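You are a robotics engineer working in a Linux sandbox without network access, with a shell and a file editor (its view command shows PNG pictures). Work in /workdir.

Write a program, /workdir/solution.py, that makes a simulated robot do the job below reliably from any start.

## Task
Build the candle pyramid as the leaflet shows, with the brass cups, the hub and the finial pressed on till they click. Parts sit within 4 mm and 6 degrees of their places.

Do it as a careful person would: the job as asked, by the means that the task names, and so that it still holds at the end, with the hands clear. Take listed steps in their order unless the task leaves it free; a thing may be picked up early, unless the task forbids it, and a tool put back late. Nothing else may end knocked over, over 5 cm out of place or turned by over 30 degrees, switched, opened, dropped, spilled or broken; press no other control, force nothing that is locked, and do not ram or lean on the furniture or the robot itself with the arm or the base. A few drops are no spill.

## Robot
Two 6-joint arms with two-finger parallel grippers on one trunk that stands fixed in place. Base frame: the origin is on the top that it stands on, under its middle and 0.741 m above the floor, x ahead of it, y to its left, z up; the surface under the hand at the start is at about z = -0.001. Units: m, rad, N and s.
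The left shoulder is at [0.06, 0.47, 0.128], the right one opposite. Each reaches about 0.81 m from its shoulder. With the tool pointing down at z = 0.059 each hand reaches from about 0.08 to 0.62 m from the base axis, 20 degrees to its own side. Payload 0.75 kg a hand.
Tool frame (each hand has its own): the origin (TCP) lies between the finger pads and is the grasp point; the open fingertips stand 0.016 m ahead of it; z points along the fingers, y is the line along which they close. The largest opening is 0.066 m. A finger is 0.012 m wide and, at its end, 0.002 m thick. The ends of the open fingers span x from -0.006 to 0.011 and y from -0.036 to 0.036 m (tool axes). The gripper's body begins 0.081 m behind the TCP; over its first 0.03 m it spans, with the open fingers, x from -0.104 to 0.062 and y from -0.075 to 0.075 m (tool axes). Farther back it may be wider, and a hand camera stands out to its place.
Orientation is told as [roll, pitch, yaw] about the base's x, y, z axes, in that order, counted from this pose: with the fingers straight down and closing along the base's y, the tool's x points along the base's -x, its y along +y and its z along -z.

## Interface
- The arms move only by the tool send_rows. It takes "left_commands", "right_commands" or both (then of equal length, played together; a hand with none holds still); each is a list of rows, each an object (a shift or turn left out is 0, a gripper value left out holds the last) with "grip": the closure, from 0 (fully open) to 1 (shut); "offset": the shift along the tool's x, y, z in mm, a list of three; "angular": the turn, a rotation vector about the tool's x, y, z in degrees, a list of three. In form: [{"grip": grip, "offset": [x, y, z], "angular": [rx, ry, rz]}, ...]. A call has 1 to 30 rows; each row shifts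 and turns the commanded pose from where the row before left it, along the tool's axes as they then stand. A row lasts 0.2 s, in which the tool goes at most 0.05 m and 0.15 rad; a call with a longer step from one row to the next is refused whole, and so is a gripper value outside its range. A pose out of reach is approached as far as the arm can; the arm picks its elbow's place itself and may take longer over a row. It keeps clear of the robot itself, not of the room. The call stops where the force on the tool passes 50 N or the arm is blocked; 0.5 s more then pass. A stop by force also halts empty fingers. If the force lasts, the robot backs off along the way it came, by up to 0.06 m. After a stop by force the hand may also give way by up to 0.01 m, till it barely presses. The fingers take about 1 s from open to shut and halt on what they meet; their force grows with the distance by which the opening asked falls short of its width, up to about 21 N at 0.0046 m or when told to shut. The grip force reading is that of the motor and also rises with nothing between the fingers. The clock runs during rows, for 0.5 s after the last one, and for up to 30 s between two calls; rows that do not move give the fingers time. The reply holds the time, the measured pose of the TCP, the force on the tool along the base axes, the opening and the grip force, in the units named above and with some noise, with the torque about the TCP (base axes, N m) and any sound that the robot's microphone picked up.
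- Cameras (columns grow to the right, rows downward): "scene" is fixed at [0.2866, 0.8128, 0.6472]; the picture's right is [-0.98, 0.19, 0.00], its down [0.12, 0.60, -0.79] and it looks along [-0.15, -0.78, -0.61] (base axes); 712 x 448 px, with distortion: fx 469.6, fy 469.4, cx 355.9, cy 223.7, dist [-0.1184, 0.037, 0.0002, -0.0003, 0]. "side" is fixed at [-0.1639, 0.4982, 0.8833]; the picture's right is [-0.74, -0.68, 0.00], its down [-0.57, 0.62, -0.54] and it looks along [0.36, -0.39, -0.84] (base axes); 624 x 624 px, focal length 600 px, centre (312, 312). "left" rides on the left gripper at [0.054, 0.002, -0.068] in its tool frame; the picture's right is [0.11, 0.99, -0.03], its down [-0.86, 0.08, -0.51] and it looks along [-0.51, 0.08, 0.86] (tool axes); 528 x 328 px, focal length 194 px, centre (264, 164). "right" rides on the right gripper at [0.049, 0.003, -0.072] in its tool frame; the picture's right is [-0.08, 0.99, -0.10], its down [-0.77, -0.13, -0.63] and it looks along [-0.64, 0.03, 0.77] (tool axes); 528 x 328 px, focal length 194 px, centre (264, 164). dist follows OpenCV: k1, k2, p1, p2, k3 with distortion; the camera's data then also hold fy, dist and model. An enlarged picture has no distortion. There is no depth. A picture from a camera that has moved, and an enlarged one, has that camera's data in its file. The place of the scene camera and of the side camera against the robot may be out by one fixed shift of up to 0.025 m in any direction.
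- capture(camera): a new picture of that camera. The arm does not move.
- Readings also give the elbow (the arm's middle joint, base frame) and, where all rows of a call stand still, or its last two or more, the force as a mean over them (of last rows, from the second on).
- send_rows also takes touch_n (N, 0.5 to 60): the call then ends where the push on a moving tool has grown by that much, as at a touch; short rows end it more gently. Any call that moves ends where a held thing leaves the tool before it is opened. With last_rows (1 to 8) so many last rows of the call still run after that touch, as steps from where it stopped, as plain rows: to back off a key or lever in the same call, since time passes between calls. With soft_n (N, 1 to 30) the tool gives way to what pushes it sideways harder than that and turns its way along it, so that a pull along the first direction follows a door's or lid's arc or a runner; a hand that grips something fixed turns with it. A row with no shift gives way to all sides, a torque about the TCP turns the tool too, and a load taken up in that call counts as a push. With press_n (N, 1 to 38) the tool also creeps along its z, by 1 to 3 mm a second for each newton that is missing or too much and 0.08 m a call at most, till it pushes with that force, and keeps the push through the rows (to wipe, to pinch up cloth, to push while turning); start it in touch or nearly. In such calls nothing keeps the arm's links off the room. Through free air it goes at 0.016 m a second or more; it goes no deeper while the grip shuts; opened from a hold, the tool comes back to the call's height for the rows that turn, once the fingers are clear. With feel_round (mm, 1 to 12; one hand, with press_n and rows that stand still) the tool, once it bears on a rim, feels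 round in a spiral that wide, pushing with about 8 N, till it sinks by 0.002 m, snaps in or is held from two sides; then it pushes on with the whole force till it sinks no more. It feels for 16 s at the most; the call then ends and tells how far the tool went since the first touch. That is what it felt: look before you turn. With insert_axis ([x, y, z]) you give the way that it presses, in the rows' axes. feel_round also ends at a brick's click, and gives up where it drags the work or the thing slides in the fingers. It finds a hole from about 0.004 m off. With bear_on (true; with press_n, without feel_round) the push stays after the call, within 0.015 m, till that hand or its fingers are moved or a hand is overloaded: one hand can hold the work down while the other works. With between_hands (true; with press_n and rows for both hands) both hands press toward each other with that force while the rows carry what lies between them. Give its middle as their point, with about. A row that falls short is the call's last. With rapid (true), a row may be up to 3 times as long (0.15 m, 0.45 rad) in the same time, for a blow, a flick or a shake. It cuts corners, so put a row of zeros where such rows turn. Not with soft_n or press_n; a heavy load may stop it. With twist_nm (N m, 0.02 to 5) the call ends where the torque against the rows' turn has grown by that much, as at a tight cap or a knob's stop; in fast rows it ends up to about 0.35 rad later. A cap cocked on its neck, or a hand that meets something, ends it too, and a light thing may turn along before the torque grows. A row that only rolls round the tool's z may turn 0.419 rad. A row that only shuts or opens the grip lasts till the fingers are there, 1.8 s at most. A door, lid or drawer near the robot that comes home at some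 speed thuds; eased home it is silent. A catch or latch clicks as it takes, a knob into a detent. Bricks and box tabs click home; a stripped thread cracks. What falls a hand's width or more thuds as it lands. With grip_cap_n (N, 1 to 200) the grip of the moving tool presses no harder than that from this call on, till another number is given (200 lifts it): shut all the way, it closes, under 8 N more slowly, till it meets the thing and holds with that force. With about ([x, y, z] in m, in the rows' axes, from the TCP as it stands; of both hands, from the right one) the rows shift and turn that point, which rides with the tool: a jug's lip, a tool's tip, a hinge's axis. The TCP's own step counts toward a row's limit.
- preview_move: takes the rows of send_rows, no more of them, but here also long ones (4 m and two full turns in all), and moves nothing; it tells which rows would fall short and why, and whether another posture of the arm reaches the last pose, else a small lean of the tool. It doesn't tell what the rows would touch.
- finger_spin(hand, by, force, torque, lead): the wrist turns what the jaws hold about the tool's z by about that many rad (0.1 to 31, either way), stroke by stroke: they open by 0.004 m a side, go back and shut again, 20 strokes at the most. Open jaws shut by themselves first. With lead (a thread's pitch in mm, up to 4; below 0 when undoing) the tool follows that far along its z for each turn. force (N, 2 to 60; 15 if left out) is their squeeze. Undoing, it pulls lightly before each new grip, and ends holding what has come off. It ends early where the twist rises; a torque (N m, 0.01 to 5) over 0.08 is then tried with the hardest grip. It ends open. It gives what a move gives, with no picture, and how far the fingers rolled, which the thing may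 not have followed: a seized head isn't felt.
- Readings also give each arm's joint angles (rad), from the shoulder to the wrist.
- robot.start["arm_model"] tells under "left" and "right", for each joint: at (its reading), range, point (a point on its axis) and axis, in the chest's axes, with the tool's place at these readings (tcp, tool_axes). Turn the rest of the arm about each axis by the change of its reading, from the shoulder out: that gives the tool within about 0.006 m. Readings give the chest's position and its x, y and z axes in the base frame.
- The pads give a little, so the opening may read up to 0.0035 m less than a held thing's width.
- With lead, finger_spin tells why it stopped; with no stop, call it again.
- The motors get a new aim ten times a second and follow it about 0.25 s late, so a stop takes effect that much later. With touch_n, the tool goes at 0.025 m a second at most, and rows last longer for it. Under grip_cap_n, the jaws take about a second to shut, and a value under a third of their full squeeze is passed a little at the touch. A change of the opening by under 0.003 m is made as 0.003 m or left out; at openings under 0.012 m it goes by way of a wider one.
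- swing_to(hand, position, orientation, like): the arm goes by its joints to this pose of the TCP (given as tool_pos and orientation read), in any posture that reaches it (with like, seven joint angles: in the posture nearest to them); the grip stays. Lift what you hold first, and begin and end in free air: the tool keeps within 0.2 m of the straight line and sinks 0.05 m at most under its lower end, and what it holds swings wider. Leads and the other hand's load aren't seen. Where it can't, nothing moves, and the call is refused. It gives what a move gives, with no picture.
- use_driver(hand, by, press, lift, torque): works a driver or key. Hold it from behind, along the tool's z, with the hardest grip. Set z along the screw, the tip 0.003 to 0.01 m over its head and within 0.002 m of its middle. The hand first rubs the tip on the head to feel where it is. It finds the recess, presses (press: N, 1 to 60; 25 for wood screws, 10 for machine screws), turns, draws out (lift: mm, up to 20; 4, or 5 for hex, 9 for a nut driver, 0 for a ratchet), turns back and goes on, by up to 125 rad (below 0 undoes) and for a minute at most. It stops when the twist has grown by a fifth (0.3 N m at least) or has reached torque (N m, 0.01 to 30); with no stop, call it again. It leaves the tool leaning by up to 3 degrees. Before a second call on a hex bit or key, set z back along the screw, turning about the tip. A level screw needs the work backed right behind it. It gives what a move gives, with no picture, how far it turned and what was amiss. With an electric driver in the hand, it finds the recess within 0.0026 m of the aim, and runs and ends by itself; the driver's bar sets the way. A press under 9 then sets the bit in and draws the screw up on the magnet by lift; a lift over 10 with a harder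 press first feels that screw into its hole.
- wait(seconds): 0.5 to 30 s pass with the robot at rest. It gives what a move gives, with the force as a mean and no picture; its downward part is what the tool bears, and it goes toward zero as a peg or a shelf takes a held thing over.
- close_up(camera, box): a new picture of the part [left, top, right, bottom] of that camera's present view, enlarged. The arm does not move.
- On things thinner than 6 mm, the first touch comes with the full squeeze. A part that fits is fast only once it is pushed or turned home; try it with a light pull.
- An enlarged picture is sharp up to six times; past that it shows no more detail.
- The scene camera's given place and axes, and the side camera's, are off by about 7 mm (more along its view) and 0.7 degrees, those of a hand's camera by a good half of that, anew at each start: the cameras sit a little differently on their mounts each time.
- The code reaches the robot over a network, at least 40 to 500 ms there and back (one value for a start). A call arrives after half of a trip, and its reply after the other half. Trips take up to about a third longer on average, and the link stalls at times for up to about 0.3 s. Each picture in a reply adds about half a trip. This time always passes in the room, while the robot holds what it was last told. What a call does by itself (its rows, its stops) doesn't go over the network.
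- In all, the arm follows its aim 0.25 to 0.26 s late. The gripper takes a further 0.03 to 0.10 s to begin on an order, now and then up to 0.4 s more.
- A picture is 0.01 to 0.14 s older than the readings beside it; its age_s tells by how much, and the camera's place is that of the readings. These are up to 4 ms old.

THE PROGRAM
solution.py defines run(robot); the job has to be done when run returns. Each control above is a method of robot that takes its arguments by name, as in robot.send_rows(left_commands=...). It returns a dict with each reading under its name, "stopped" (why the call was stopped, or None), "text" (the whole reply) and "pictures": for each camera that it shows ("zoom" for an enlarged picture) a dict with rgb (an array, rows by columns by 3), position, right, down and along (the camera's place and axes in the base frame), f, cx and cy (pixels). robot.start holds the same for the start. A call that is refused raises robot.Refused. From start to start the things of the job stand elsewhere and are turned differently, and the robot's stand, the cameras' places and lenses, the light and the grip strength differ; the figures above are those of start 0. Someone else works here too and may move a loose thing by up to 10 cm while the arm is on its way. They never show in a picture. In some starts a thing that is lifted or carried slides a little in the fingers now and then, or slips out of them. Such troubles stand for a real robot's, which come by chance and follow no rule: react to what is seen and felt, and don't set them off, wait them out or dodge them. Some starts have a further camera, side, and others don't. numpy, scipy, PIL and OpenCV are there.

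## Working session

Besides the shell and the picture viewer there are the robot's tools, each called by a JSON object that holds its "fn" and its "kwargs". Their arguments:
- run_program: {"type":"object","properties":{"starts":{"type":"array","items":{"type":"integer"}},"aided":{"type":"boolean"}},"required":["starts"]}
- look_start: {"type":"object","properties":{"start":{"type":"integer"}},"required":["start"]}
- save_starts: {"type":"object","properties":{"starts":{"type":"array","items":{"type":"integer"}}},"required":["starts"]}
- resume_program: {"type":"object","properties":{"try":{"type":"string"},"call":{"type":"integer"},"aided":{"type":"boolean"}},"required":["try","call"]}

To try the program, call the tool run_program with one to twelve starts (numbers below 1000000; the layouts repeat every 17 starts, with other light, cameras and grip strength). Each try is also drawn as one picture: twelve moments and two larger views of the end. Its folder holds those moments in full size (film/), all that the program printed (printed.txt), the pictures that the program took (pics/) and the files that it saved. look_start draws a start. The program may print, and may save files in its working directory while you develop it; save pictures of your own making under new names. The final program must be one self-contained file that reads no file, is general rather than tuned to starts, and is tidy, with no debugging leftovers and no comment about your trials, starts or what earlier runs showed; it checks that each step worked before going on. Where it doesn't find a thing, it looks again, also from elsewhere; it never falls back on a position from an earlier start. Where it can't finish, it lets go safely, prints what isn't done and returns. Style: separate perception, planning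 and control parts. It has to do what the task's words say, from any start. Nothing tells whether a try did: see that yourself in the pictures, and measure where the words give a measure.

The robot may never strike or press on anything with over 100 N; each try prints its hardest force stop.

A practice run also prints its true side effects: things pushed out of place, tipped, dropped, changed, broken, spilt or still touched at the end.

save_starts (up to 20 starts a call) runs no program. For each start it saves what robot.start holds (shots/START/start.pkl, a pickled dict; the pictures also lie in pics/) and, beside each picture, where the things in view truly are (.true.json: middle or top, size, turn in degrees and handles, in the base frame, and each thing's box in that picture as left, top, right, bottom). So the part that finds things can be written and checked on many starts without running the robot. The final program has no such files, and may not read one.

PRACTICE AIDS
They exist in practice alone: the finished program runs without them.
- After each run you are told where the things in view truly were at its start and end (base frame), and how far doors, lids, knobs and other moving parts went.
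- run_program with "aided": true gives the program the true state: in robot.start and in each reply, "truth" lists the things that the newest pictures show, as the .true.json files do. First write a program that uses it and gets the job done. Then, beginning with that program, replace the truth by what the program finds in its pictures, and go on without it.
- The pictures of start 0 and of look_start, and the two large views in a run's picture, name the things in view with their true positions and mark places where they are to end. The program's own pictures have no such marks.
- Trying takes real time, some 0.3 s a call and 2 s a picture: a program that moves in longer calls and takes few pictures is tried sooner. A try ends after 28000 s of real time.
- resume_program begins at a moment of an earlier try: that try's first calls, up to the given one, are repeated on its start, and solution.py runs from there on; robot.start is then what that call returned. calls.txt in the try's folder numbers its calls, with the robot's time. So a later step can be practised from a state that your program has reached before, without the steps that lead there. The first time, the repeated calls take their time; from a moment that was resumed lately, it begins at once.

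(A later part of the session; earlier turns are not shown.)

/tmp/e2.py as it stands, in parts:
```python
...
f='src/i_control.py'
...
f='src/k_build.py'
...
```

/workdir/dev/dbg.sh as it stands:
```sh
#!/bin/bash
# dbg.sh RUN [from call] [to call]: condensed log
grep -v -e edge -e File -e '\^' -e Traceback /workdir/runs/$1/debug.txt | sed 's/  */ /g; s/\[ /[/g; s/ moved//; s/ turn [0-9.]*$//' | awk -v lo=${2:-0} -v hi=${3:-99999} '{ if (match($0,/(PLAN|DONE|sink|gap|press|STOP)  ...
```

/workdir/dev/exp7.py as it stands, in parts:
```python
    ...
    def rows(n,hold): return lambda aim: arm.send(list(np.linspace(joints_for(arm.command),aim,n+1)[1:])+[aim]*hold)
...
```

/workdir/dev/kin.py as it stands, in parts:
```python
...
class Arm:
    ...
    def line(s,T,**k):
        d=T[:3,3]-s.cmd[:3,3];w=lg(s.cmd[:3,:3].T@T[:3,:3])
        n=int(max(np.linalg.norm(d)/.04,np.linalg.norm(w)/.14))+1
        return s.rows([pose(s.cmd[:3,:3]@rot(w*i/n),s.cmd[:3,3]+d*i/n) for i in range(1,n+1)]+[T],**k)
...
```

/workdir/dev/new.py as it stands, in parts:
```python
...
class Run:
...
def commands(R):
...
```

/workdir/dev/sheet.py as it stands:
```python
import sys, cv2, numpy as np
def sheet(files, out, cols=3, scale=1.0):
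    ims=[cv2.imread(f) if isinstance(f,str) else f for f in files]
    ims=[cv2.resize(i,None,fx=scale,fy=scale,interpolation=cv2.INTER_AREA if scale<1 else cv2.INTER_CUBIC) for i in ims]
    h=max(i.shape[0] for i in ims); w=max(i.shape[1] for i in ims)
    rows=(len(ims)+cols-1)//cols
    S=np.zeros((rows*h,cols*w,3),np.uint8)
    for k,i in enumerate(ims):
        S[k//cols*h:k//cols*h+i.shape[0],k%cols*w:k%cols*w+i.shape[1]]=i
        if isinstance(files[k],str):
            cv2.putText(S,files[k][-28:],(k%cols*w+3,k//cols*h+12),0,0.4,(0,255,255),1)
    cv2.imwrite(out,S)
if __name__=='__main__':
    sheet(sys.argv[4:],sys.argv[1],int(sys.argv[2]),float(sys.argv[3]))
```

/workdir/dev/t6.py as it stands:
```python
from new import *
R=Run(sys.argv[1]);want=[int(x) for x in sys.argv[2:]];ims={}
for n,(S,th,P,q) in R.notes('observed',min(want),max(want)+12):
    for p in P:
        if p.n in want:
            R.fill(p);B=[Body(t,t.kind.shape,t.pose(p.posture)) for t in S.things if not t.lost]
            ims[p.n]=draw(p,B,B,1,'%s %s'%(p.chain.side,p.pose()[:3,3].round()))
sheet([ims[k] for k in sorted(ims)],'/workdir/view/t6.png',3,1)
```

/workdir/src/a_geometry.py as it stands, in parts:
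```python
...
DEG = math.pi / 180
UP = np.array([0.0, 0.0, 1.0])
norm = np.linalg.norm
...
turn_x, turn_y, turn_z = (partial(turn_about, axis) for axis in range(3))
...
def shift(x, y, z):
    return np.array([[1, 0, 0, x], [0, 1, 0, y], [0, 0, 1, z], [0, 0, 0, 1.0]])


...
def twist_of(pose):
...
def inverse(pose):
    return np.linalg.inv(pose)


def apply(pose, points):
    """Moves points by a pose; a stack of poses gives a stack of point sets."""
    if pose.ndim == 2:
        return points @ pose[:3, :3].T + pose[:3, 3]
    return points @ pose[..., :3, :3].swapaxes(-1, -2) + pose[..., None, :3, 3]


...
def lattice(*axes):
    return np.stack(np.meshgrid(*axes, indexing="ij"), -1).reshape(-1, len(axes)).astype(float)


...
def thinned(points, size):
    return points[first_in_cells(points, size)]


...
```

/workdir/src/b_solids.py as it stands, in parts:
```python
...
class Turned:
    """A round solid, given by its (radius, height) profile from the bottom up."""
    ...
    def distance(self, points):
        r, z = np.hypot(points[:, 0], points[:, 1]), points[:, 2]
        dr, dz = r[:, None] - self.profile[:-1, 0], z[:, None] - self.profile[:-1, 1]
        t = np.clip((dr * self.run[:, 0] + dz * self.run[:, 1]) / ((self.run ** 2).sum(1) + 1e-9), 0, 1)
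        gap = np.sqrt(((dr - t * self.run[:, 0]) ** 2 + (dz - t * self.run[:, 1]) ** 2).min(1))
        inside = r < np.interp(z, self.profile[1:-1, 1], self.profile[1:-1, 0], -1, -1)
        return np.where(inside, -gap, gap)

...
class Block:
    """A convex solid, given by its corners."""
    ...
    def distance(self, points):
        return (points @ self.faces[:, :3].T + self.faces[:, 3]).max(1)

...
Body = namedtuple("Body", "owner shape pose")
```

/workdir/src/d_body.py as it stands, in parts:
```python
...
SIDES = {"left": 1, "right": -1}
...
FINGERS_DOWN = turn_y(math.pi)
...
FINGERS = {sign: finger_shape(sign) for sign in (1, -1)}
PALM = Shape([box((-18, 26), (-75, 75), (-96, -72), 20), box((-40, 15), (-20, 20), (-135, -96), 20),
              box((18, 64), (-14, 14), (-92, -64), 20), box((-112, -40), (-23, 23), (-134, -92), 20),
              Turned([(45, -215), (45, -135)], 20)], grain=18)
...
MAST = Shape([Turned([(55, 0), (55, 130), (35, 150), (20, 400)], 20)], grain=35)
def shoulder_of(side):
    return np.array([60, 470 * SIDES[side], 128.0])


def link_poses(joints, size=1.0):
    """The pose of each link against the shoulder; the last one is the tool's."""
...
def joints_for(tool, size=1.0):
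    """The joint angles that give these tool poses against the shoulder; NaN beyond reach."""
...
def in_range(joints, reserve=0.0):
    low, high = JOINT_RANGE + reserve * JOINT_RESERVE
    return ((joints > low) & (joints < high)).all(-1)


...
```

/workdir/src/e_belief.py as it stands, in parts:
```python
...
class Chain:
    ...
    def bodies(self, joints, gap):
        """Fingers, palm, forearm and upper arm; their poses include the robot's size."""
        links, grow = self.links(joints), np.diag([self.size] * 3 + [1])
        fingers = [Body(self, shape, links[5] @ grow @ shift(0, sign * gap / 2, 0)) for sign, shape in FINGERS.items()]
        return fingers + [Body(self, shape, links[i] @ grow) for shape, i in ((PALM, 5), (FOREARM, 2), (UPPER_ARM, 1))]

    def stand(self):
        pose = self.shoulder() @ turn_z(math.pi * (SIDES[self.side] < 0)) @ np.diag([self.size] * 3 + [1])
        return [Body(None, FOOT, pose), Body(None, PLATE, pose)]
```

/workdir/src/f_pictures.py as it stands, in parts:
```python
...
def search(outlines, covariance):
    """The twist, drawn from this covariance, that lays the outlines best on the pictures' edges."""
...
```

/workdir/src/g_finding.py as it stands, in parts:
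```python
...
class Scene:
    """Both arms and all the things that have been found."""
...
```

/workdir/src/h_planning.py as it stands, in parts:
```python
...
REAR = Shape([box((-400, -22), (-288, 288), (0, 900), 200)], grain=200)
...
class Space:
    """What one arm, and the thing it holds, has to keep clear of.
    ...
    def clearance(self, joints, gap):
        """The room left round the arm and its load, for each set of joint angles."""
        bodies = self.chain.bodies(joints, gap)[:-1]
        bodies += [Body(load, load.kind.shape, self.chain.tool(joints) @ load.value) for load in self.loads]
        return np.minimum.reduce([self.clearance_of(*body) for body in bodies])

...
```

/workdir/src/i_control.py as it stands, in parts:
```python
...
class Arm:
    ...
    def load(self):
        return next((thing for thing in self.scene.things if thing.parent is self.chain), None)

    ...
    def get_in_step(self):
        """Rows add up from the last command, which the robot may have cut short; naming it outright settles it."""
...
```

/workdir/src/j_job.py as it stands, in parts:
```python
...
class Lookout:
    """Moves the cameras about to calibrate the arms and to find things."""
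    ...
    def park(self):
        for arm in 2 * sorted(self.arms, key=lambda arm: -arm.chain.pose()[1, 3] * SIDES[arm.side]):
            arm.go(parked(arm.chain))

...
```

```bash
cd /workdir/dev && for s in 32 23 28; do ./dbg.sh 021_start$s | grep -B3 'not under' | grep -v -e Trying -e '^--' | head -9; done; ./dbg.sh 021_start28 | grep -B5 -A3 -m2 'out of reach' | head -24; ./dbg.sh 021_start32 | grep -B5 -A3 -m1 'missed'
```

```text
 see finial [1607, 1611] q=0.86 [-2.8 -0.1 0.8] tilt 0.3
 PLAN 1611 finial right (0, 27.5) lean 29/30 seat [387. 44. 175.]
 see finial [1615] q=0.00 [0. 0. 0.] tilt 0.3
 see finial [1619, 1622] q=0.94 [-0.3 -0.2 0. ] tilt 0.2
 PLAN 1622 finial right (0, 27.5) lean 29/30 seat [387. 44. 175.]
 see finial [1627] q=0.00 [0. 0. 0.] tilt 0.2
 see finial [1631, 1634] q=0.94 [0.1 0.1 0. ] tilt 0.1
 PLAN 1634 finial right (0, 27.5) lean 29/30 seat [387. 44. 175.]
 see finial [1638] q=0.00 [0. 0. 0.] tilt 0.1
 see candle [642, 645] q=0.94 [0.8 -0.2 0.5] tilt 0.0
 PLAN 645 candle left (0, 52) lean 29/29 seat [447. 16. 21.]
 see candle [650] q=0.00 [0. 0. 0.] tilt 0.0
 see candle [654, 658] q=0.94 [0.1 0.2 0.2] tilt 0.1
 PLAN 658 candle left (0, 52) lean 29/29 seat [447. 16. 21.]
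 see candle [663] q=0.00 [0. 0. 0.] tilt 0.1
 see candle [667, 671] q=0.94 [0.2 -0. -0.1] tilt 0.1
 PLAN 671 candle left (0, 52) lean 29/29 seat [446. 16. 21.]
 see candle [675] q=0.00 [0. 0. 0.] tilt 0.1
 see candle [684, 688] q=0.94 [-0.9 -0.1 1.5] tilt 0.1
 PLAN 688 candle left (0, 52) lean 29/30 seat [374. -25. 21.]
 see candle [692] q=0.00 [0. 0. 0.] tilt 0.1
 see candle [696, 700] q=0.95 [-0.5 -0.3 -0.3] tilt 0.1
 PLAN 700 candle left (0, 52) lean 29/30 seat [374. -25. 21.]
 see candle [705] q=0.00 [0. 0. 0.] tilt 0.1
 see candle [709, 713] q=0.94 [0.4 0.4 0.3] tilt 0.1
 PLAN 713 candle left (0, 52) lean 29/30 seat [374. -25. 21.]
 see candle [718] q=0.00 [0. 0. 0.] tilt 0.1
 see cup [382] q=0.89 [-0.3 0.5 0.4] tilt 1.6
 DONE 382 cup [-0.5 -0.2 0.3 0.9 -1.2 0. ]
 see cup [385, 389] q=0.85 [0. -0.6 1.4] tilt 45.1
 PLAN 389 cup left (0, 23) lean 25/20 seat [263. -37. 7.]
 see cup [393] q=0.92 [0. 0.4 -0.1] tilt 45.1
Trying again, as a pose is out of reach.
 see cup [440, 443] q=0.83 [-0.1 0.2 -0.2] tilt 45.0
 PLAN 443 cup left (0, 23) lean 25/20 seat [263. -37. 7.]
 see cup [448] q=0.92 [-0.2 -0.1 -0.1] tilt 45.0
Trying again, as a pose is out of reach.
 see cup [494, 498] q=0.87 [0. -0.1 -0.1] tilt 45.0
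 PLAN 498 cup left (0, 23) lean 15/30 seat [263. -37. 7.]
 see cup [502] q=0.84 [0.1 -0. 0.1] tilt 44.9
 see cup [397, 400] q=0.91 [-0.3 -0.2 0.1] tilt 0.3
 PLAN 400 cup right (0, 23) lean 40/39 seat [426. -29. 7.]
 see cup [406] q=0.84 [0. -0.2 -0.4] tilt 0.1
 sink 408 +7 left -3.9 z 18.4 [0.7 0.9] F 2
 gap 416 right nominal 0.0
Trying again, as the fingers missed the cup.
 see cup [423, 426] q=0.06 [0. 0. 0.] tilt 0.1
 finds cup 426 [(210, 243, 11, 45)]
 see cup [423, 426] q=0.83 [0. -0.1 0.1] tilt 44.9
```

```bash
cd /workdir/dev && grep -E 'edge 4(09|1[0-5]) ' ../runs/021_start32/debug.txt | sed 's/  */ /g'; python d4.py 021_start32 400 407 415 | grep -v -e room -e j6 -e base | cut -c1-70; python t6.py 021_start23 650; cp ../view/t6.png /tmp/a.png; python t6.py 021_start32 1615; python -c "
import cv2,numpy as np
a=cv2.imread('/tmp/a.png')[:,:528];b=cv2.imread('../view/t6.png')[:,:528];cv2.imwrite('../view/t6.png',np.hstack([a,b]))"; cat > d6.py <<'EOF'
from new import *
R=Run('021_start32')
for n,h,c,j,r in commands(R):
    if 408<=n<=415: print(n,(c*1000).round(),(j*1000).round())
R=Run('021_start28')
for n,h,c,j,r in commands(R):
    if 390<=n<=397: print(n,c,j)
EOF
python d6.py
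```

```text
 edge 409 0 [ 0.3 -1.1 -2.5] -> [ 1. 0.2 -9.4] [-0.3 0. 0.1] F [1 1 1]
 edge 410 0 [ 0.7 0.1 -2.5] -> [ 1. -0.2 -9.5] [-0.4 -0. -0. ] F [-1 -1 2]
 edge 411 0 [ 0.7 -0.2 -2.5] -> [-1.8 -0.3 -8.9] [-0.7 0.8 0.3] F [0 1 1]
 edge 412 0 [-1.2 -0.2 -2.5] -> [-0.7 -0.2 -6.1] [-0.7 0.3 0.4] F [0 0 1]
 edge 413 0 [-0.5 -0.2 -2.5] -> [-0.7 -0.3 -3.4] [-0.6 0.3 0.4] F [0 0 1]
 edge 414 0 [-0.5 -0.2 -2.5] -> [-0.4 -0.6 -1.5] [-0.7 0.2 0.3] F [0 0 1]
 edge 415 0 [-0.3 -0.5 -2. ] -> [0.7 0.9 3.9] [-0.5 0.2 0.1] F [0 2 2]
407 swing_to right 1 err [-0.  0. -1. -5.  5.  1.] F [-0.6, -2.1, -0.7
408 send_rows right 5 err [  2. -15. -14.  -1.   4.   5.] F [0.2, 1.3,
409 send_rows right 2 err [  2. -13.  -8.   3.   1.   1.] F [0.8, 1.3,
410 send_rows right 2 err [  1. -17. -10.  12.   4.  -7.] F [-0.6, -0.
411 send_rows right 2 err [  2. -21.  -4.  -7.  -5.   6.] F [0.0, 1.4,
412 send_rows right 2 err [  1. -18.  -8.  -7.  -1.  11.] F [0.3, -0.2
413 send_rows right 2 err [  1. -15. -15.  -9.   4.  13.] F [0.4, -0.5
414 send_rows right 2 err [  1. -15. -17.  -9.   4.  12.] F [-0.5, -0.
415 send_rows right 2 err [  1. -15.  -8.  -6.  -3.   7.] F [-0.4, 2.5
408 [1357.  902.  875.  -38.  689.  160.] [1359.  916.  873.  -39.  698.  165.]
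409 [1357.  899.  887.  -43.  678.  165.] [1359.  915.  891.  -40.  684.  166.]
410 [1357.  904.  887.  -49.  674.  169.] [1359.  916.  890.  -37.  683.  163.]
411 [1357.  907.  890.  -55.  669.  175.] [1359.  915.  898.  -62.  669.  181.]
412 [1358.  907.  896.  -47.  661.  169.] [1359.  918.  900.  -54.  665.  180.]
413 [1358.  909.  901.  -45.  655.  167.] [1359.  923.  899.  -54.  664.  180.]
414 [1358.  911.  906.  -42.  648.  166.] [1359.  925.  902.  -51.  656.  178.]
415 [1358.  911.  912.  -42.  642.  166.] [1359.  926.  917.  -48.  644.  173.]
390 [-0.96 -0.21  2.42  0.47  0.99 -1.59] [-0.96 -0.2   2.43  0.47  0.99 -1.59]
391 [-0.23 -0.48  2.69 -0.52  0.66 -2.1 ] [-0.23 -0.48  2.69 -0.52  0.68 -2.1 ]
392 [-0.23 -0.48  2.69 -0.52  0.66 -2.1 ] [-0.23 -0.48  2.69 -0.52  0.67 -2.1 ]
394 [-0.23 -0.49  2.68 -0.52  0.67 -2.1 ] [-0.24 -0.48  2.69 -0.52  0.67 -2.1 ]
395 [-0.23 -0.43  2.71 -0.58  0.59 -2.02] [-0.23 -0.42  2.72 -0.58  0.59 -2.03]
396 [-0.23 -0.42  2.72 -0.59  0.58 -2.01] [-0.23 -0.42  2.72 -0.59  0.58 -2.02]
397 [-0.23 -0.42  2.73 -0.6   0.57 -2.  ] [-0.23 -0.42  2.73 -0.6   0.57 -2.01]
```

View /workdir/view/t6.png

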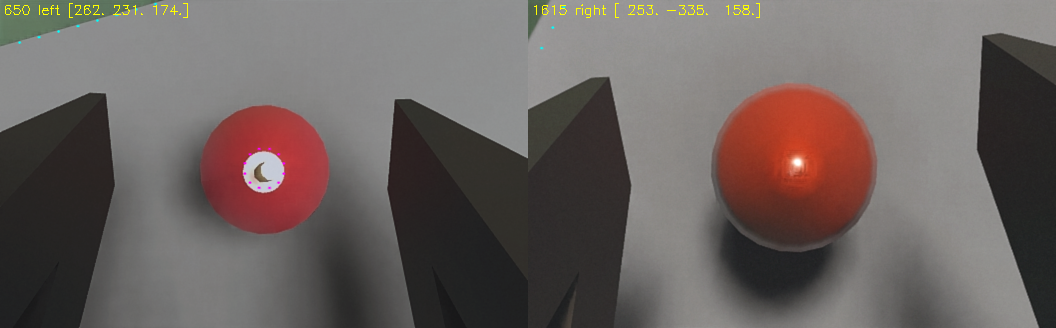

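```bash
cd /workdir/dev && grep -E 'edge (39[6-9]|40[0-4]|41[05]|42[05]|43[0-6]) ' ../runs/021_start28/debug.txt | sed 's/  */ /g'; ./dbg.sh 021_start28 498 640 | head -24;  grep -h -e 'finds cup' -e 'finds finial' -e 'finds beam' -e 'finds hub' ../runs/021_start*/debug.txt | awk '$3<190' | sed 's/  */ /g; s/finds//; s/, /,/g' | sort | awk '{k=$1; $1=$2=""; a[k]=a[k] $0} END{for(k in a)print k,a[k]}'
```

```text
 edge 396 0 [-0.8 0.4 -2.5] -> [-1.9 0.4 -7.9] [-0. 0.1 -0.1] F [1 0 1]
 edge 397 0 [-1.4 0.3 -2.5] -> [-0.6 0.1 -5.9] [ 0.1 0.1 -0. ] F [0 0 2]
 edge 398 0 [-0.4 0.1 -2.5] -> [-0.2 0.4 -4.6] [0. 0.2 0.3] F [ 1 -2 2]
 edge 399 0 [-0.1 0.2 -2.5] -> [-0.2 0.4 -4.6] [0. 0.2 0.3] F [ 0 -1 1]
 edge 400 0 [-0.1 0.2 -2.5] -> [-0.2 0.4 -4.6] [0. 0.2 0.3] F [ 0 -1 3]
 edge 401 0 [-0.1 0.2 -2.5] -> [-0.2 0.4 -4.6] [0. 0.2 0.3] F [ 1 -1 1]
 edge 402 0 [-0.1 0.2 -2.5] -> [-0.2 0.4 -4.6] [0. 0.2 0.3] F [ 0 -1 2]
 edge 403 0 [-0.1 0.2 -2.5] -> [-0.2 0.4 -4.6] [0. 0.2 0.3] F [1 0 1]
 edge 404 0 [-0.1 0.2 -2.5] -> [-0.2 0.4 -4.6] [0. 0.2 0.3] F [ 0 -1 1]
 edge 410 0 [-0.1 0.2 -2.5] -> [-0.2 0.4 -4.6] [0. 0.2 0.3] F [ 0 -1 1]
 edge 415 0 [-0.1 0.2 -2.5] -> [-0.2 0.4 -4.6] [0. 0.2 0.3] F [ 0 -2 2]
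 edge 420 0 [ 0. 0. -2.5] -> [-0.2 0.4 -4.6] [0. 0.2 0.3] F [ 1 -1 2]
 edge 425 0 [ 0. 0. -2.5] -> [-0.2 0.4 -4.6] [0. 0.2 0.3] F [ 0 -1 2]
 edge 430 0 [ 0. 0. -2.5] -> [-0.2 0.4 -4.6] [0. 0.2 0.3] F [1 0 2]
 edge 431 0 [ 0. 0. -2.5] -> [-0.2 0.4 -4.5] [0. 0.2 0.3] F [1 0 2]
 edge 432 0 [ 0. 0. -2.5] -> [-0.2 0.4 -4.5] [0. 0.2 0.3] F [ 0 -1 2]
 edge 433 0 [ 0. 0. -2.5] -> [-0.2 0.4 -4.5] [0. 0.2 0.3] F [-1 -1 1]
 edge 434 0 [ 0. 0. -2.5] -> [-0.2 0.4 -4.5] [0. 0.2 0.3] F [ 0 -1 1]
 PLAN 498 cup left (0, 23) lean 15/30 seat [263. -37. 7.]
 see cup [502] q=0.84 [0.1 -0. 0.1] tilt 44.9
 sink 504 +3 left 0.5 z 34.6 [0.9 0. ] F 1
 gap 508 left nominal 18.2
 see cup [510] q=0.76 [-1.2 -2.2 0.1] tilt 45.0
 PLAN 510 cup left (0, 23) lean 14/30 seat [263. -37. 7.]
 STOP 511 stopped in row 8 (left hand): the held thing left the tool; the commanded pose is now the measured one
Trying again, as stopped in row 8 (left hand): the held thing left the tool; the commanded pose is now the measured one.
 gap 512 left nominal 0.0
 finds cup 522 [(286, 312, 30, 110)]
 see cup [525, 528] q=0.21 [0. 0. 0.] tilt 109.9
 finds cup 528 [(284, 315, 28, 44)]
 see cup [525, 528] q=0.83 [0. 0. -0.] tilt 44.5
 PLAN 528 cup left (0, 23) lean 24/20 seat [263. -37. 7.]
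 see cup [532] q=0.90 [0.1 -0. 0. ] tilt 44.5
 sink 534 +6 left -0.6 z 33.8 [0.2 0. ] F 1
 gap 541 left nominal 18.1
 see cup [543] q=0.91 [-0.1 -0. -0.1] tilt 44.7
 PLAN 543 cup left (0, 23) lean 23/20 seat [263. -37. 7.]
 see cup [546] q=0.92 [-0. -0. 0.] tilt 0.5
 see base [547] q=0.68 [-0.6 0.1 0.2] tilt 0.0
 spread 0.59
 spread 0.59
 sink 549 +8 left -0.6 z 11.9 [-0.7 0.5] F 7
finial   [(257,-334,39,0)]  [(266,-309,25,98)]  [(133,-305,9,87)]  [(139,-300,26,88)]  [(172,-370,28,89)]  [(263,-326,9,88)]  [(100,-332,26,89)]  [(124,-287,8,88)]  [(190,-294,7,87)]  [(127,-315,8,89)]  [(127,-319,9,87)]
beam   [(136,-302,5,1)]  [(186,-111,4,1)]  [(108,-98,17,14)]  [(142,-213,15,8)]  [(211,-164,5,0)]  [(85,-198,14,8)]  [(114,-193,22,1)]  [(136,-141,15,11)]  [(211,-202,14,12)]  [(132,-195,18,11)]  [(203,-135,22,0)]
hub   [(319,-186,35,0)]  [(325,-241,34,0)]  [(210,-294,35,0)]  [(228,-262,35,0)]  [(313,-129,35,1)]  [(336,-216,34,0)]  [(180,-268,34,0)]  [(267,-223,35,0)]  [(320,-216,35,0)]  [(210,-324,36,0)]  [(252,-249,17,179)]
cup   [(211,228,13,1),(122,216,13,1),(118,302,13,3),(195,343,14,2)]  [(232,281,13,1),(84,371,13,1),(240,398,12,5),(268,482,13,6)]  [(153,242,13,4),(52,266,13,4),(237,430,22,1),(64,327,13,7)]  [(259,184,22,1),(125,186,13,1),(73,292,11,6),(191,319,11,107)]  [(279,411,12,1),(260,264,12,5),(217,385,12,1),(202,256,12,4)]  [(293,227,20,1),(128,303,12,5),(157,241,12,1),(185,308,12,2)]  [(218,219,20,1),(46,323,13,1),(98,251,13,5),(142,374,14,4)]  [(151,248,13,4),(50,234,13,1),(139,322,10,45),(181,166,12,104)]  [(200,306,20,1),(125,303,12,5),(75,285,12,2),(99,201,12,2)]  [(96,239,12,3),(263,343,26,46),(181,175,11,107),(110,316,12,5)]  [(120,206,12,3),(68,269,13,1),(173,361,13,5),(78,339,12,3)]
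```

```bash
cd /workdir && cat mk.sh && cat > /tmp/probe.py <<'EOF'
def _dev_run(robot):
    import re,time
    L=Lookout(robot);L.park();out=[];rng=np.random.default_rng(int(abs(robot.start['right_tool_pos'][1])*1e5));t0=time.time()
    for a in L.arms:a.get_in_step()
    while time.time()-t0<600 and len(out)<1500:
        arm=L.arms[rng.random()<.25];s=SIDES[arm.side]
        az=rng.uniform(0,2*math.pi);R=turn_z(az)@turn_y(rng.uniform(0,1)**.8*60*DEG)@turn_z(rng.uniform(0,2*math.pi))@FINGERS_DOWN
        z=15+300*rng.random()**2.5-128
        if rng.random()<.7:
            w=s*rng.uniform(-2.1,.6);d=np.array([math.cos(w),math.sin(w),0]);end=d*30+z*UP
        else:
            d=np.array([1.,0,0]);end=np.array([-60,s*rng.uniform(-100,330),z+128])-shoulder_of(arm.side)
        P=np.array([shift(*(end+d*k))@R for k in np.linspace(300,0,61)]);J=joints_for(P);ok=in_range(J,.9)
        i=np.flatnonzero(ok)
        if len(i)<10 or i[0]>20:continue
        i=i[i-i[0]==np.arange(len(i))];J=J[i]
        if abs(np.diff(J,axis=0)).max(initial=0)>.3:continue
        c=arm.chain;room=Space(L.scene,c,L.base).clearance(J,66);k=np.argmax(room<-15) if (room<-15).any() and end[0]>-100 else len(J)
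        if room[0]<0:continue
        J=J[:k]
        if len(J)<5:continue
        J=J[::-1][::2][:24][::-1]
        path=np.vstack([np.linspace(joints_for(arm.command),J[0],7)[1:-1],J]);cmd=arm.command;rows=[]
        for T in link_poses(path)[-1]:
            st=twist_of(inverse(cmd)@T);cmd=T;rows.append(dict(offset=st[:3].tolist(),angular=(st[3:]/DEG).tolist()))
        try: r=robot.r.preview_move(**{arm.side+'_commands':rows})
        except robot.Refused as e: r=dict(text='REFUSED '+str(e))
        out.append((arm.side,path,r['text'],[k for k in r]))
    _pk.dump(out,open('probe.pkl','wb'));print('probes',len(out),time.time()-t0)
EOF
./mk.sh /tmp/probe.py
```

```text
#!/bin/bash
# mk.sh final | mk.sh [extra dev files]
cd /workdir
if [ "$1" = final ]; then cat src/*.py > solution.py; else cat src/*.py dev/tail.py $(ls dev/tail2.py 2>/dev/null) "$@" > solution.py; fi
python -c "import ast;ast.parse(open('solution.py').read())"; wc -l solution.py
2240 solution.py
```

{"fn": "run_program", "kwargs": {"starts": [0]}}

```text
start 0: the program ran to its end; ended at 681 s after 1506 calls; force stops 0; side effects: none; picture: runs/022_start0/film.png
truly, at the start (base frame, m): pyramid base middle [0.394, 0.059, 0.03], turned 122.0 degrees; turntable middle [0.38, 0.367, 0.087], turned 88.0 degrees; turned pillar middle [0.408, 0.422, 0.072], turned -36.0 degrees; turned pillar middle [0.417, 0.254, 0.072], turned 3.0 degrees; cross beam middle [0.207, -0.161, 0.005], turned 85.0 degrees; slim red candle middle [0.297, 0.416, 0.04], turned 99.0 degrees; slim red candle middle [0.3, 0.36, 0.04], turned 123.0 degrees; slim red candle middle [0.303, 0.304, 0.04], turned -135.0 degrees; slim red candle middle [0.306, 0.248, 0.04], turned -129.0 degrees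; wooden vane middle [0.394, -0.13, 0.035], turned 91.0 degrees; wooden vane middle [0.397, -0.25, 0.035], turned -89.0 degrees; wooden vane middle [0.445, -0.129, 0.035], turned 91.0 degrees; wooden vane middle [0.448, -0.248, 0.035], turned -89.0 degrees; wooden vane middle [0.497, -0.128, 0.035], turned 91.0 degrees; wooden vane middle [0.499, -0.247, 0.035], turned -89.0 degrees; brass candle cup middle [0.237, 0.413, 0.021], turned -44.0 degrees
truly, at the end (base frame, m): pyramid base middle [0.394, 0.059, 0.03], turned 122.0 degrees; turntable middle [0.38, 0.367, 0.087], turned 88.0 degrees; turned pillar middle [0.408, 0.422, 0.072], turned -36.0 degrees; turned pillar middle [0.417, 0.254, 0.072], turned 3.0 degrees; cross beam middle [0.207, -0.161, 0.005], turned 85.0 degrees; slim red candle middle [0.297, 0.416, 0.04], turned 99.0 degrees; slim red candle middle [0.3, 0.36, 0.04], turned 123.0 degrees; slim red candle middle [0.303, 0.304, 0.04], turned -135.0 degrees; slim red candle middle [0.306, 0.248, 0.04], turned -129.0 degrees; wooden vane middle [0.394, -0.13, 0.035], turned 91.0 degrees; wooden vane middle [0.397, -0.25, 0.035], turned -89.0 degrees; wooden vane middle [0.445, -0.129, 0.035], turned 91.0 degrees; wooden vane middle [0.448, -0.248, 0.035], turned -89.0 degrees; wooden vane middle [0.497, -0.128, 0.035], turned 91.0 degrees; wooden vane middle [0.499, -0.247, 0.035], turned -89.0 degrees; brass candle cup middle [0.237, 0.413, 0.021], turned -44.0 degrees
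probes 1500 482.60614109039307
calls 6 cpu 140
```

```bash
cd /workdir/dev && cat > pv.py <<'EOF'
from new import *
import re,collections
D=pickle.load(open('../runs/022_start0/probe.pkl','rb'))
free=[];hit=[];why=collections.Counter()
for side,path,text,keys in D:
    m=re.search(r'\(row (\d+): ([^;]*); short by (\S+) m and (\S+) rad',text)
    why[m[2] if m else text[:60]]+=1
    k=int(m[1])-1 if m else len(path)
    if text.startswith('REF'):continue
    free+=[(side,j) for j in path[max(5,k-3):k]]
    if m and k>5 and 'meet' in m[2]: hit.append((side,path[k],path[k-1],m[2],float(m[3]),float(m[4])))
if __name__=='__main__':
    print(why,len(free),len(hit));print([d[2] for d in D[:3]],D[0][3])
    print(collections.Counter((h[4],h[5]) for h in hit).most_common(12))
EOF
python pv.py
```

```text
Counter({'every row is in reach': 1354, "the arm would meet the robot's body": 146}) 4500 146
['every row is in reach', 'every row is in reach', 'every row is in reach'] ['stopped', 'text', 'every row is in reach', 'pictures']
[((0.006, 0.0), 20), ((0.004, 0.0), 20), ((0.01, 0.0), 20), ((0.011, 0.0), 19), ((0.005, 0.0), 15), ((0.009, 0.0), 14), ((0.012, 0.0), 12), ((0.007, 0.0), 11), ((0.013, 0.0), 8), ((0.008, 0.0), 7)]
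```

```bash
cd /workdir/dev && cat > pv2.py <<'EOF'
from pv import *
st=pickle.load(open('../shots/0/start.pkl','rb'));S=Scene(st)
def dist(side,j):
    c=S.chains[side=='right'];B=c.bodies(j,66);st=c.stand()
    obs=dict(foot=st[0],plate=st[1],upper=B[4],mast=Body(None,MAST,np.eye(4)),rear=Body(None,REAR,np.eye(4)))
    return [[o.shape.distance(apply(inverse(o.pose)@b.pose,b.shape.skin)).min() for b in B[:4]] for o in obs.values()]
H=np.array([dist(h[0],h[2]) for h in hit]);H[:,2,3]=999
Fr=np.array([dist(*f) for f in free[2::3]]);Fr[:,2,3]=999
names='foot plate upper mast rear'.split()
if __name__=='__main__':
  m=H.min(2)
  for i,n in enumerate(names):
    k=m.argmin(1)==i;print(n,k.sum(),'last free at',np.percentile(m[k,i],[0,10,50,90,100]).round() if k.any() else '','parts',np.bincount(H[k,i].argmin(1),minlength=4),'free min',np.percentile(Fr[:,i].min(1),[0,1,5]).round())
  for h,d in sorted(zip(hit,H),key=lambda x:-x[1].min())[:16]:
    T=shift(*shoulder_of(h[0]))@link_poses(h[2])[-1];print(h[0][0],h[2].round(1),T[:3,3].round(),d.min(1).round(),d.argmin(1))
  print('28:',np.array(dist('left',np.array([-0.23,-0.42,2.73,-0.6,0.57,-2.0]))).round())
EOF
python pv2.py
```

```text
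foot 1 last free at [7. 7. 7. 7. 7.] parts [1 0 0 0] free min [-9. 10. 29.]
plate 0 last free at  parts [0 0 0 0] free min [ 46. 132. 168.]
upper 4 last free at [ 5.  6.  9. 10. 11.] parts [3 1 0 0] free min [-2. 13. 33.]
mast 9 last free at [-30. -29. -26. -24. -24.] parts [6 1 2 0] free min [-30. -27. -21.]
rear 132 last free at [-145. -109.  -63.  -36.  -19.] parts [  6   8 114   4] free min [-189. -173. -123.]
l [-0.5 -0.6  2.4 -0.4  2.1  2.7] [ 53. 400. 215.] [ 21. 178.  11. 305.  68.] [1 1 1 2 0]
r [ 1.8 -0.7  2.4 -0.5  2.1 -0. ] [ 136. -431.  216.] [ 13. 170.  10. 242.  14.] [0 0 0 2 2]
l [-2.4 -0.8  2.5  0.6  2.1 -2.7] [124. 393. 210.] [ 14. 166.   8. 286.  54.] [0 0 0 2 2]
l [-0.6 -0.6  2.4 -0.2  2.2  0.3] [ 63. 430. 210.] [  7. 164.  11. 304.  79.] [0 0 0 2 1]
l [ 0.1 -0.7  2.4 -0.2  2.2 -0.4] [ 83. 437. 208.] [ 19. 174.   5. 357. 109.] [1 1 0 1 1]
l [-1.5  0.2  1.3 -0.6  1.3 -2.6] [ -0. -21. 263.] [195. 267. 258. -18. -19.] [3 2 2 0 0]
l [-1.4  0.3  1.4 -1.   1.6 -0.9] [-20.  16. 262.] [194. 268. 263. -24. -24.] [3 2 2 1 1]
l [-1.7  0.4  1.   0.1  1.9 -2. ] [ 30.  35. 205.] [182. 276. 230. -24. -20.] [3 0 2 2 2]
l [-1.5  0.5  0.8 -0.5  1.8 -2. ] [  0. -25. 240.] [182. 300. 198. -24.  -8.] [3 3 2 0 0]
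r [ 1.6  0.3  1.2  0.2  1.5 -2.7] [ 20.  18. 227.] [187. 292. 232. -24. -21.] [3 2 2 2 2]
r [ 1.7  0.4  1.2 -0.5  1.6 -1.7] [120.   4. 230.] [186. 287. 254. -23. -25.] [3 2 2 2 2]
l [-1.4  0.5  1.1 -0.9  1.5 -1.6] [-20. -47. 265.] [182. 317. 239. -25. -25.] [3 3 2 0 0]
l [-1.5  0.1  1.7 -0.9  0.8 -2.1] [ 10. -36. 219.] [204. 237. 277. -26.  -8.] [3 2 2 0 0]
l [-1.7  0.2  1.3  0.1  1.   0.3] [ 30. -58. 257.] [196. 319. 273. -26. -26.] [3 2 2 1 2]
r [1.4 0.3 1.3 0.7 1.7 1. ] [-10. -46. 236.] [193. 258. 251. -26. -18.] [3 1 2 0 0]
l [-1.7  0.5  1.   0.1  1.5 -1.2] [ 20. -49. 213.] [182. 314. 226. -23. -27.] [3 3 2 2 2]
28: [[ 89. 132.  18.  60.]
 [ 44.  96.  63. 179.]
 [ 84. 133.  43. -19.]
 [332. 416. 323. 397.]
 [204. 283. 175. 130.]]
```

```bash
cd /workdir && sed -i 's/L=Lookout(robot);L.park();/L=Lookout(robot);L.park();L.scene.surveyed=True;/; s/k=np.argmax(room<-15) if (room<-15).any() and end\[0\]>-100 else len(J)/k=np.argmax(room<-25) if (room<-25).any() and end[0]>-100 else len(J)/; s/rng.random()<.7:/rng.random()<.8:/' /tmp/probe.py && ./mk.sh /tmp/probe.py
```

```text
2240 solution.py
```

{"fn": "run_program", "kwargs": {"starts": [0]}}

```text
start 0: the program ran to its end; ended at 556 s after 1506 calls; force stops 0; side effects: none; picture: runs/023_start0/film.png
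truly, at the start (base frame, m): pyramid base middle [0.394, 0.059, 0.03], turned 122.0 degrees; turntable middle [0.38, 0.367, 0.087], turned 88.0 degrees; turned pillar middle [0.408, 0.422, 0.072], turned -36.0 degrees; turned pillar middle [0.417, 0.254, 0.072], turned 3.0 degrees; cross beam middle [0.207, -0.161, 0.005], turned 85.0 degrees; slim red candle middle [0.297, 0.416, 0.04], turned 99.0 degrees; slim red candle middle [0.3, 0.36, 0.04], turned 123.0 degrees; slim red candle middle [0.303, 0.304, 0.04], turned -135.0 degrees; slim red candle middle [0.306, 0.248, 0.04], turned -129.0 degrees; wooden vane middle [0.394, -0.13, 0.035], turned 91.0 degrees; wooden vane middle [0.397, -0.25, 0.035], turned -89.0 degrees; wooden vane middle [0.445, -0.129, 0.035], turned 91.0 degrees; wooden vane middle [0.448, -0.248, 0.035], turned -89.0 degrees; wooden vane middle [0.497, -0.128, 0.035], turned 91.0 degrees; wooden vane middle [0.499, -0.247, 0.035], turned -89.0 degrees; brass candle cup middle [0.237, 0.413, 0.021], turned -44.0 degrees
truly, at the end (base frame, m): pyramid base middle [0.394, 0.059, 0.03], turned 122.0 degrees; turntable middle [0.38, 0.367, 0.087], turned 88.0 degrees; turned pillar middle [0.408, 0.422, 0.072], turned -36.0 degrees; turned pillar middle [0.417, 0.254, 0.072], turned 3.0 degrees; cross beam middle [0.207, -0.161, 0.005], turned 85.0 degrees; slim red candle middle [0.297, 0.416, 0.04], turned 99.0 degrees; slim red candle middle [0.3, 0.36, 0.04], turned 123.0 degrees; slim red candle middle [0.303, 0.304, 0.04], turned -135.0 degrees; slim red candle middle [0.306, 0.248, 0.04], turned -129.0 degrees; wooden vane middle [0.394, -0.13, 0.035], turned 91.0 degrees; wooden vane middle [0.397, -0.25, 0.035], turned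 -89.0 degrees; wooden vane middle [0.445, -0.129, 0.035], turned 91.0 degrees; wooden vane middle [0.448, -0.248, 0.035], turned -89.0 degrees; wooden vane middle [0.497, -0.128, 0.035], turned 91.0 degrees; wooden vane middle [0.499, -0.247, 0.035], turned -89.0 degrees; brass candle cup middle [0.237, 0.413, 0.021], turned -44.0 degrees
probes 1500 348.6421523094177
calls 6 cpu 15
```

```bash
cd /workdir/dev && sed -i "s#D=pickle.load(open('../runs/022_start0/probe.pkl','rb'))#D=sum((pickle.load(open(f'../runs/{k}_start0/probe.pkl','rb')) for k in ('022','023')),[])#" pv.py && python pv.py | head -1 && python pv2.py | head -14
```

```text
Counter({'every row is in reach': 2118, "the arm would meet the robot's body": 882}) 8992 880
foot 386 last free at [-22. -12.   7.  34.  47.] parts [104  94 185   3] free min [-26. -11.   1.]
plate 201 last free at [-3.  5. 22. 32. 45.] parts [102  91   8   0] free min [-1. 12. 29.]
upper 14 last free at [ 2.  4.  8. 11. 11.] parts [9 5 0 0] free min [-4.  9. 18.]
mast 77 last free at [-42. -34. -27. -11.   5.] parts [19 17 39  2] free min [-37. -27. -20.]
rear 202 last free at [-145. -103.  -57.   -5.   28.] parts [  8  13 173   8] free min [-189. -165. -109.]
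l [ 0.3 -0.1  2.4 -0.1  1.4  2.7] [205. 508.  72.] [ 47.  52.  77. 414. 140.] [1 1 2 3 3]
l [ 0.3 -0.2  2.4  0.2  1.4 -2. ] [200. 547.  89.] [ 46.  55.  70. 406. 133.] [0 1 0 3 3]
r [-0.2 -0.2  2.4 -0.2  1.4 -1.5] [ 206. -535.   79.] [ 46.  59.  74. 412. 138.] [0 1 0 3 3]
l [-0.7 -0.1  2.3 -0.1  1.7  0.5] [153. 379. 105.] [ 45.  68.  64. 275. 114.] [1 0 1 2 3]
r [ 0.7  0.3  2.2 -0.1  1.7 -1. ] [ 198. -399.   61.] [ 45.  45.  91. 259. 139.] [0 1 0 2 3]
l [ 0.   0.2  2.3 -0.4  1.5  1.9] [206. 405.  47.] [ 46.  45.  85. 384. 165.] [1 1 1 1 3]
l [ 1.1  0.   2.3 -0.4  1.7  0.3] [187. 551. 103.] [ 44.  64.  77. 464. 188.] [0 0 0 3 3]
l [ 0.7 -0.3  2.5 -0.4  1.2 -0.4] [224. 515.  78.] [ 44.  48.  61. 374. 104.] [0 0 0 3 3]
l [-0.5  0.2  2.2  0.2  1.6 -1.7] [211. 435.  61.] [ 44.  48.  90. 353. 145.] [0 1 0 2 3]
```

```bash
cd /workdir/dev && cat > pv3.py <<'EOF'
from pv import *
from scipy.optimize import least_squares
def T_(side,j): return link_poses(j)[-1]
HT=np.array([T_(h[0],(h[1]+h[2])/2) for h in hit]);hs=np.array([SIDES[h[0]] for h in hit]);HJ=np.array([h[1] for h in hit])
near=(norm(HT[:,:2,3],axis=1)<300)&(HT[:,2,3]<70)&(HT[:,1,3]*hs>-230)
FT=np.array([T_(*f) for f in free]);fs=np.array([SIDES[f[0]] for f in free]);fn=norm(FT[:,:2,3],axis=1)<300
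if __name__=='__main__':
  ims=[]
  for zt in (0,-60,-110,-170):
    im=np.full((500,400,3),255,'u1')
    for T,s in zip(HT[near],hs[near]):
        p=apply(T,np.array([0,0,zt]));col=cv2.applyColorMap(np.uint8([[np.clip((p[2]+128)*1.,0,255)]]),cv2.COLORMAP_JET)[0,0].tolist()
        cv2.circle(im,(int(p[0]+130),int(200-p[1]*s)),2,col,-1)
    cv2.circle(im,(130,200),62,0,1);cv2.circle(im,(130,200),150,0,1);cv2.putText(im,str(zt),(5,15),0,.5,0);ims.append(im)
  sheet(ims,'../view/pv.png',4,1)
EOF
python pv3.py
```

```text
(no output)
```

View /workdir/view/pv.png

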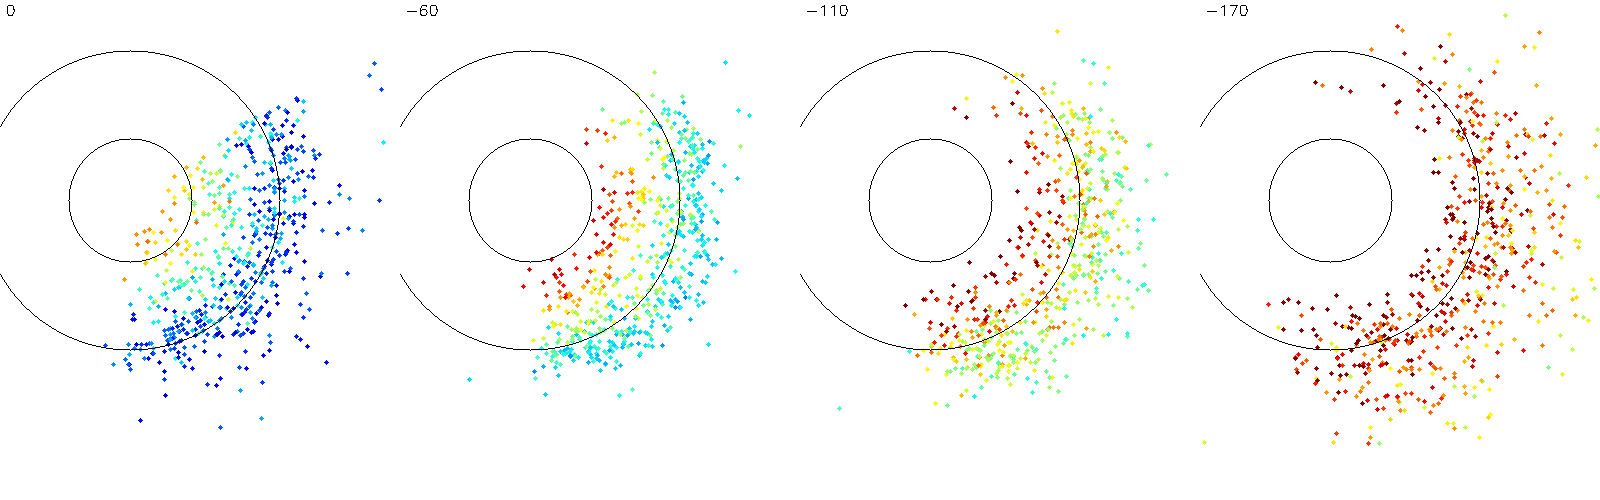

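```bash
cd /workdir/dev && cat > pv4.py <<'EOF'
from pv3 import *
skin=np.vstack([thinned(FINGERS[s].skin,10)+(0,s*33,0) for s in(1,-1)]+[FINGERS[s].solids[0].corners+(0,s*33,0) for s in(1,-1)]+[PALM.skin])
def pts(T,s):
    P=apply(T,skin);P[...,1]*=s[:,None];return P
P=pts(HT[near],hs[near]);Q=pts(FT[fn][2::3],fs[fn][2::3])
def shape(v):
    a,b,z1,c,d,z2,r,z3=v
    return [Block(np.vstack([lattice((-a,a),(-b,b),(-160,z1)),lattice((-c,c),(-d,d),(z2,))]),1e3),Turned([(r,-140),(r,z3)],1e3)]
def dist(v,P):
    return np.minimum.reduce([s.distance(P.reshape(-1,3)) for s in shape(v)]).reshape(len(P),-1).min(1)
r=least_squares(lambda v:dist(v,P),[115,115,-100,60,60,-30,50,30.],loss='soft_l1',f_scale=4,diff_step=.02);print(r.x.round())
for v in (r.x,):
    d=dist(v,P);print(np.percentile(d,[0,2,10,50,90,98,100]).round(),'free',np.percentile(dist(v,Q),[0,1,5]).round())
j=np.array([-0.23,-0.42,2.73,-0.6,0.57,-2.0]);print(dist(r.x,pts(link_poses(j[None])[-1],np.array([1]))))
EOF
python pv4.py
```

```text
[  94.    0. -147.  104.   90.  -45.   52.   36.]
[-13. -10.  -7.  -0.   7.  14.  28.] free [-14.  -7.  -1.]
[-3.99]
```

```bash
cd /workdir/dev && cat > pv5.py <<'EOF'
from pv3 import *
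skin=np.vstack([thinned(FINGERS[s].skin,10)+(0,s*33,0) for s in(1,-1)]+[FINGERS[s].solids[0].corners+(0,s*33,0) for s in(1,-1)]+[PALM.skin])
def pts(T,s):
    P=apply(T,skin);P[...,1]*=s[:,None];return P
P=pts(HT[near],hs[near]);Q=pts(FT[fn][2::3],fs[fn][2::3])
# carve: where free hands have been, side views
ims=[]
for a0,a1 in ((-15,15),(-55,-35),(-105,-75),(20,50)):
    q=Q.reshape(-1,3);az=np.degrees(np.arctan2(q[:,1],q[:,0]));q=q[(az>a0)&(az<a1)]
    im=np.full((500,400,3),255,'u1');r=norm(q[:,:2],axis=1);k=(r<199)&(q[:,2]<100)&(q[:,2]>-149)
    im[(2*(100-q[k,2])).astype(int),(2*r[k]).astype(int)]=0
    for x in range(0,400,40):cv2.line(im,(x,0),(x,500),(200,200,255) if x%200 else (0,0,255));cv2.line(im,(0,x),(400,x),(200,200,255) if x%200 else (0,0,255))
    ims.append(im)
sheet(ims,'../view/pv.png',4,1)
EOF
python pv5.py
```

```text
(no output)
```

View /workdir/view/pv.png

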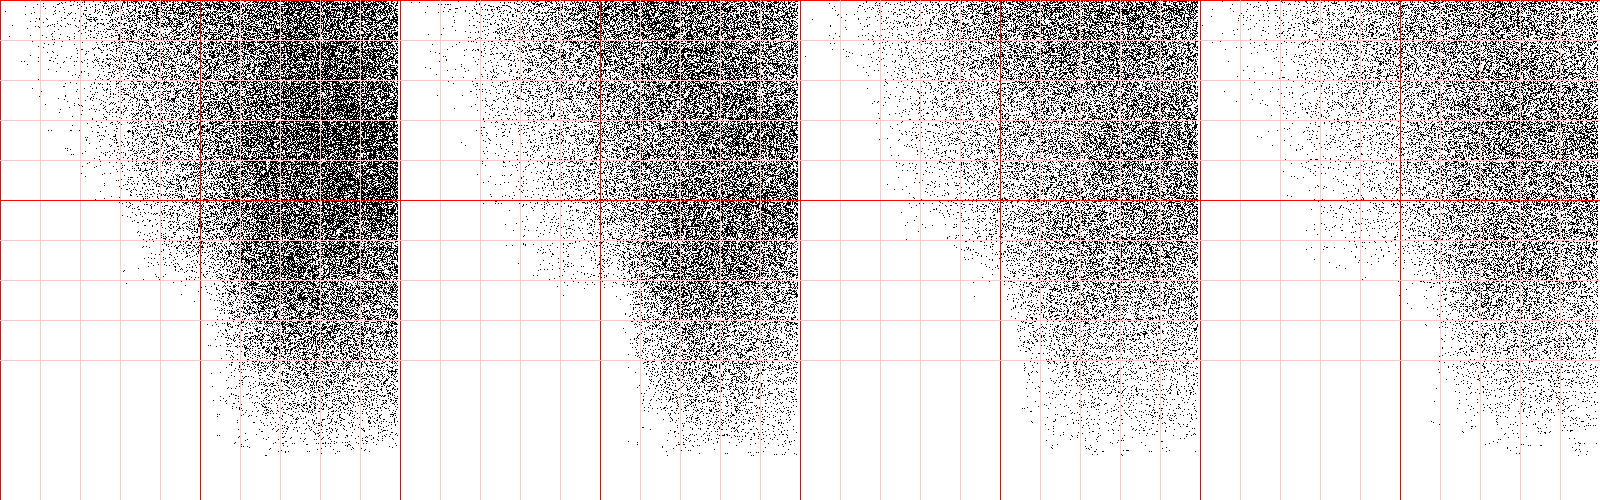

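```bash
cd /workdir/dev && cat > pv6.py <<'EOF'
from pv3 import *
def skin_(g): return np.vstack([thinned(FINGERS[s].skin,10)+(0,s*g,0) for s in(1,-1)]+[FINGERS[s].solids[0].corners+(0,s*g,0) for s in(1,-1)]+[PALM.skin])
def pts(T,s,g=33):
    P=apply(T,skin_(g));P[...,1]*=s[:,None];return P
P=pts(HT[near],hs[near]);Q=pts(FT[fn][2::3],fs[fn][2::3])
def dist(v,P):
    x,y,z=abs(P[...,0]),abs(P[...,1]),P[...,2]
    return np.minimum(np.maximum.reduce([x-v[0],y-v[1],(x+y)*.7071-v[2],z-v[3]]),np.maximum(np.hypot(x,y)-v[4],z-v[5])).min(1)
r=least_squares(lambda v:dist(v,P),[110,110,122,-40,55,36.],loss='soft_l1',f_scale=4,diff_step=.02);print(r.x.round())
d=dist(r.x,P);print(np.percentile(d,[0,2,10,50,90,98,100]).round(),'free',np.percentile(dist(r.x,Q),[0,1,5]).round())
for j,g in (([-0.23,-0.42,2.73,-0.6,0.57,-2.0],16),([-1.54,-0.51,2.55,0.06,1.24,-2.46],33),([-0.97,-0.12,2.47,-0.2,1.3,1.65],33)): print(dist(r.x,pts(link_poses(np.array([j]))[-1],np.array([1]),g)),end=' ')
# rear
W=pts(HT[~near],hs[~near])+(60,470,128);V=pts(FT[~fn][2::3],fs[~fn][2::3])+(60,470,128);q=V.reshape(-1,3);ims=[]
for z0,z1 in ((0,100),(100,200),(200,300),(300,600)):
    im=np.full((350,400,3),255,'u1');k=(q[:,2]>z0)&(q[:,2]<z1)&(abs(q[:,0])<174)&(q[:,1]>-49)&(q[:,1]<349)
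    im[(175-q[k,0]).astype(int),(q[k,1]+50).astype(int)]=0;cv2.line(im,(0,175),(400,175),(0,0,255));cv2.line(im,(50,0),(50,400),(0,0,255));ims.append(im)
sheet(ims,'../view/pv.png',4,1)
m=np.minimum(*[s.distance(W.reshape(-1,3)).reshape(len(W),-1).min(1) for s in (MAST,REAR)]);k=HT[~near][:,1,3]*hs[~near]<-150;print(np.sort(m[k])[::-1][:12].round())
EOF
python pv6.py
```

```text
[105.  97. 111. -45.  51.  34.]
[-11.  -9.  -6.  -0.   6.  13.  29.] free [-13.  -6.   2.]
[-4.4] [12.44] [-1.39] [ -0.  -2.  -6.  -7. -10. -11. -14. -15. -16. -17. -19. -21.]
```

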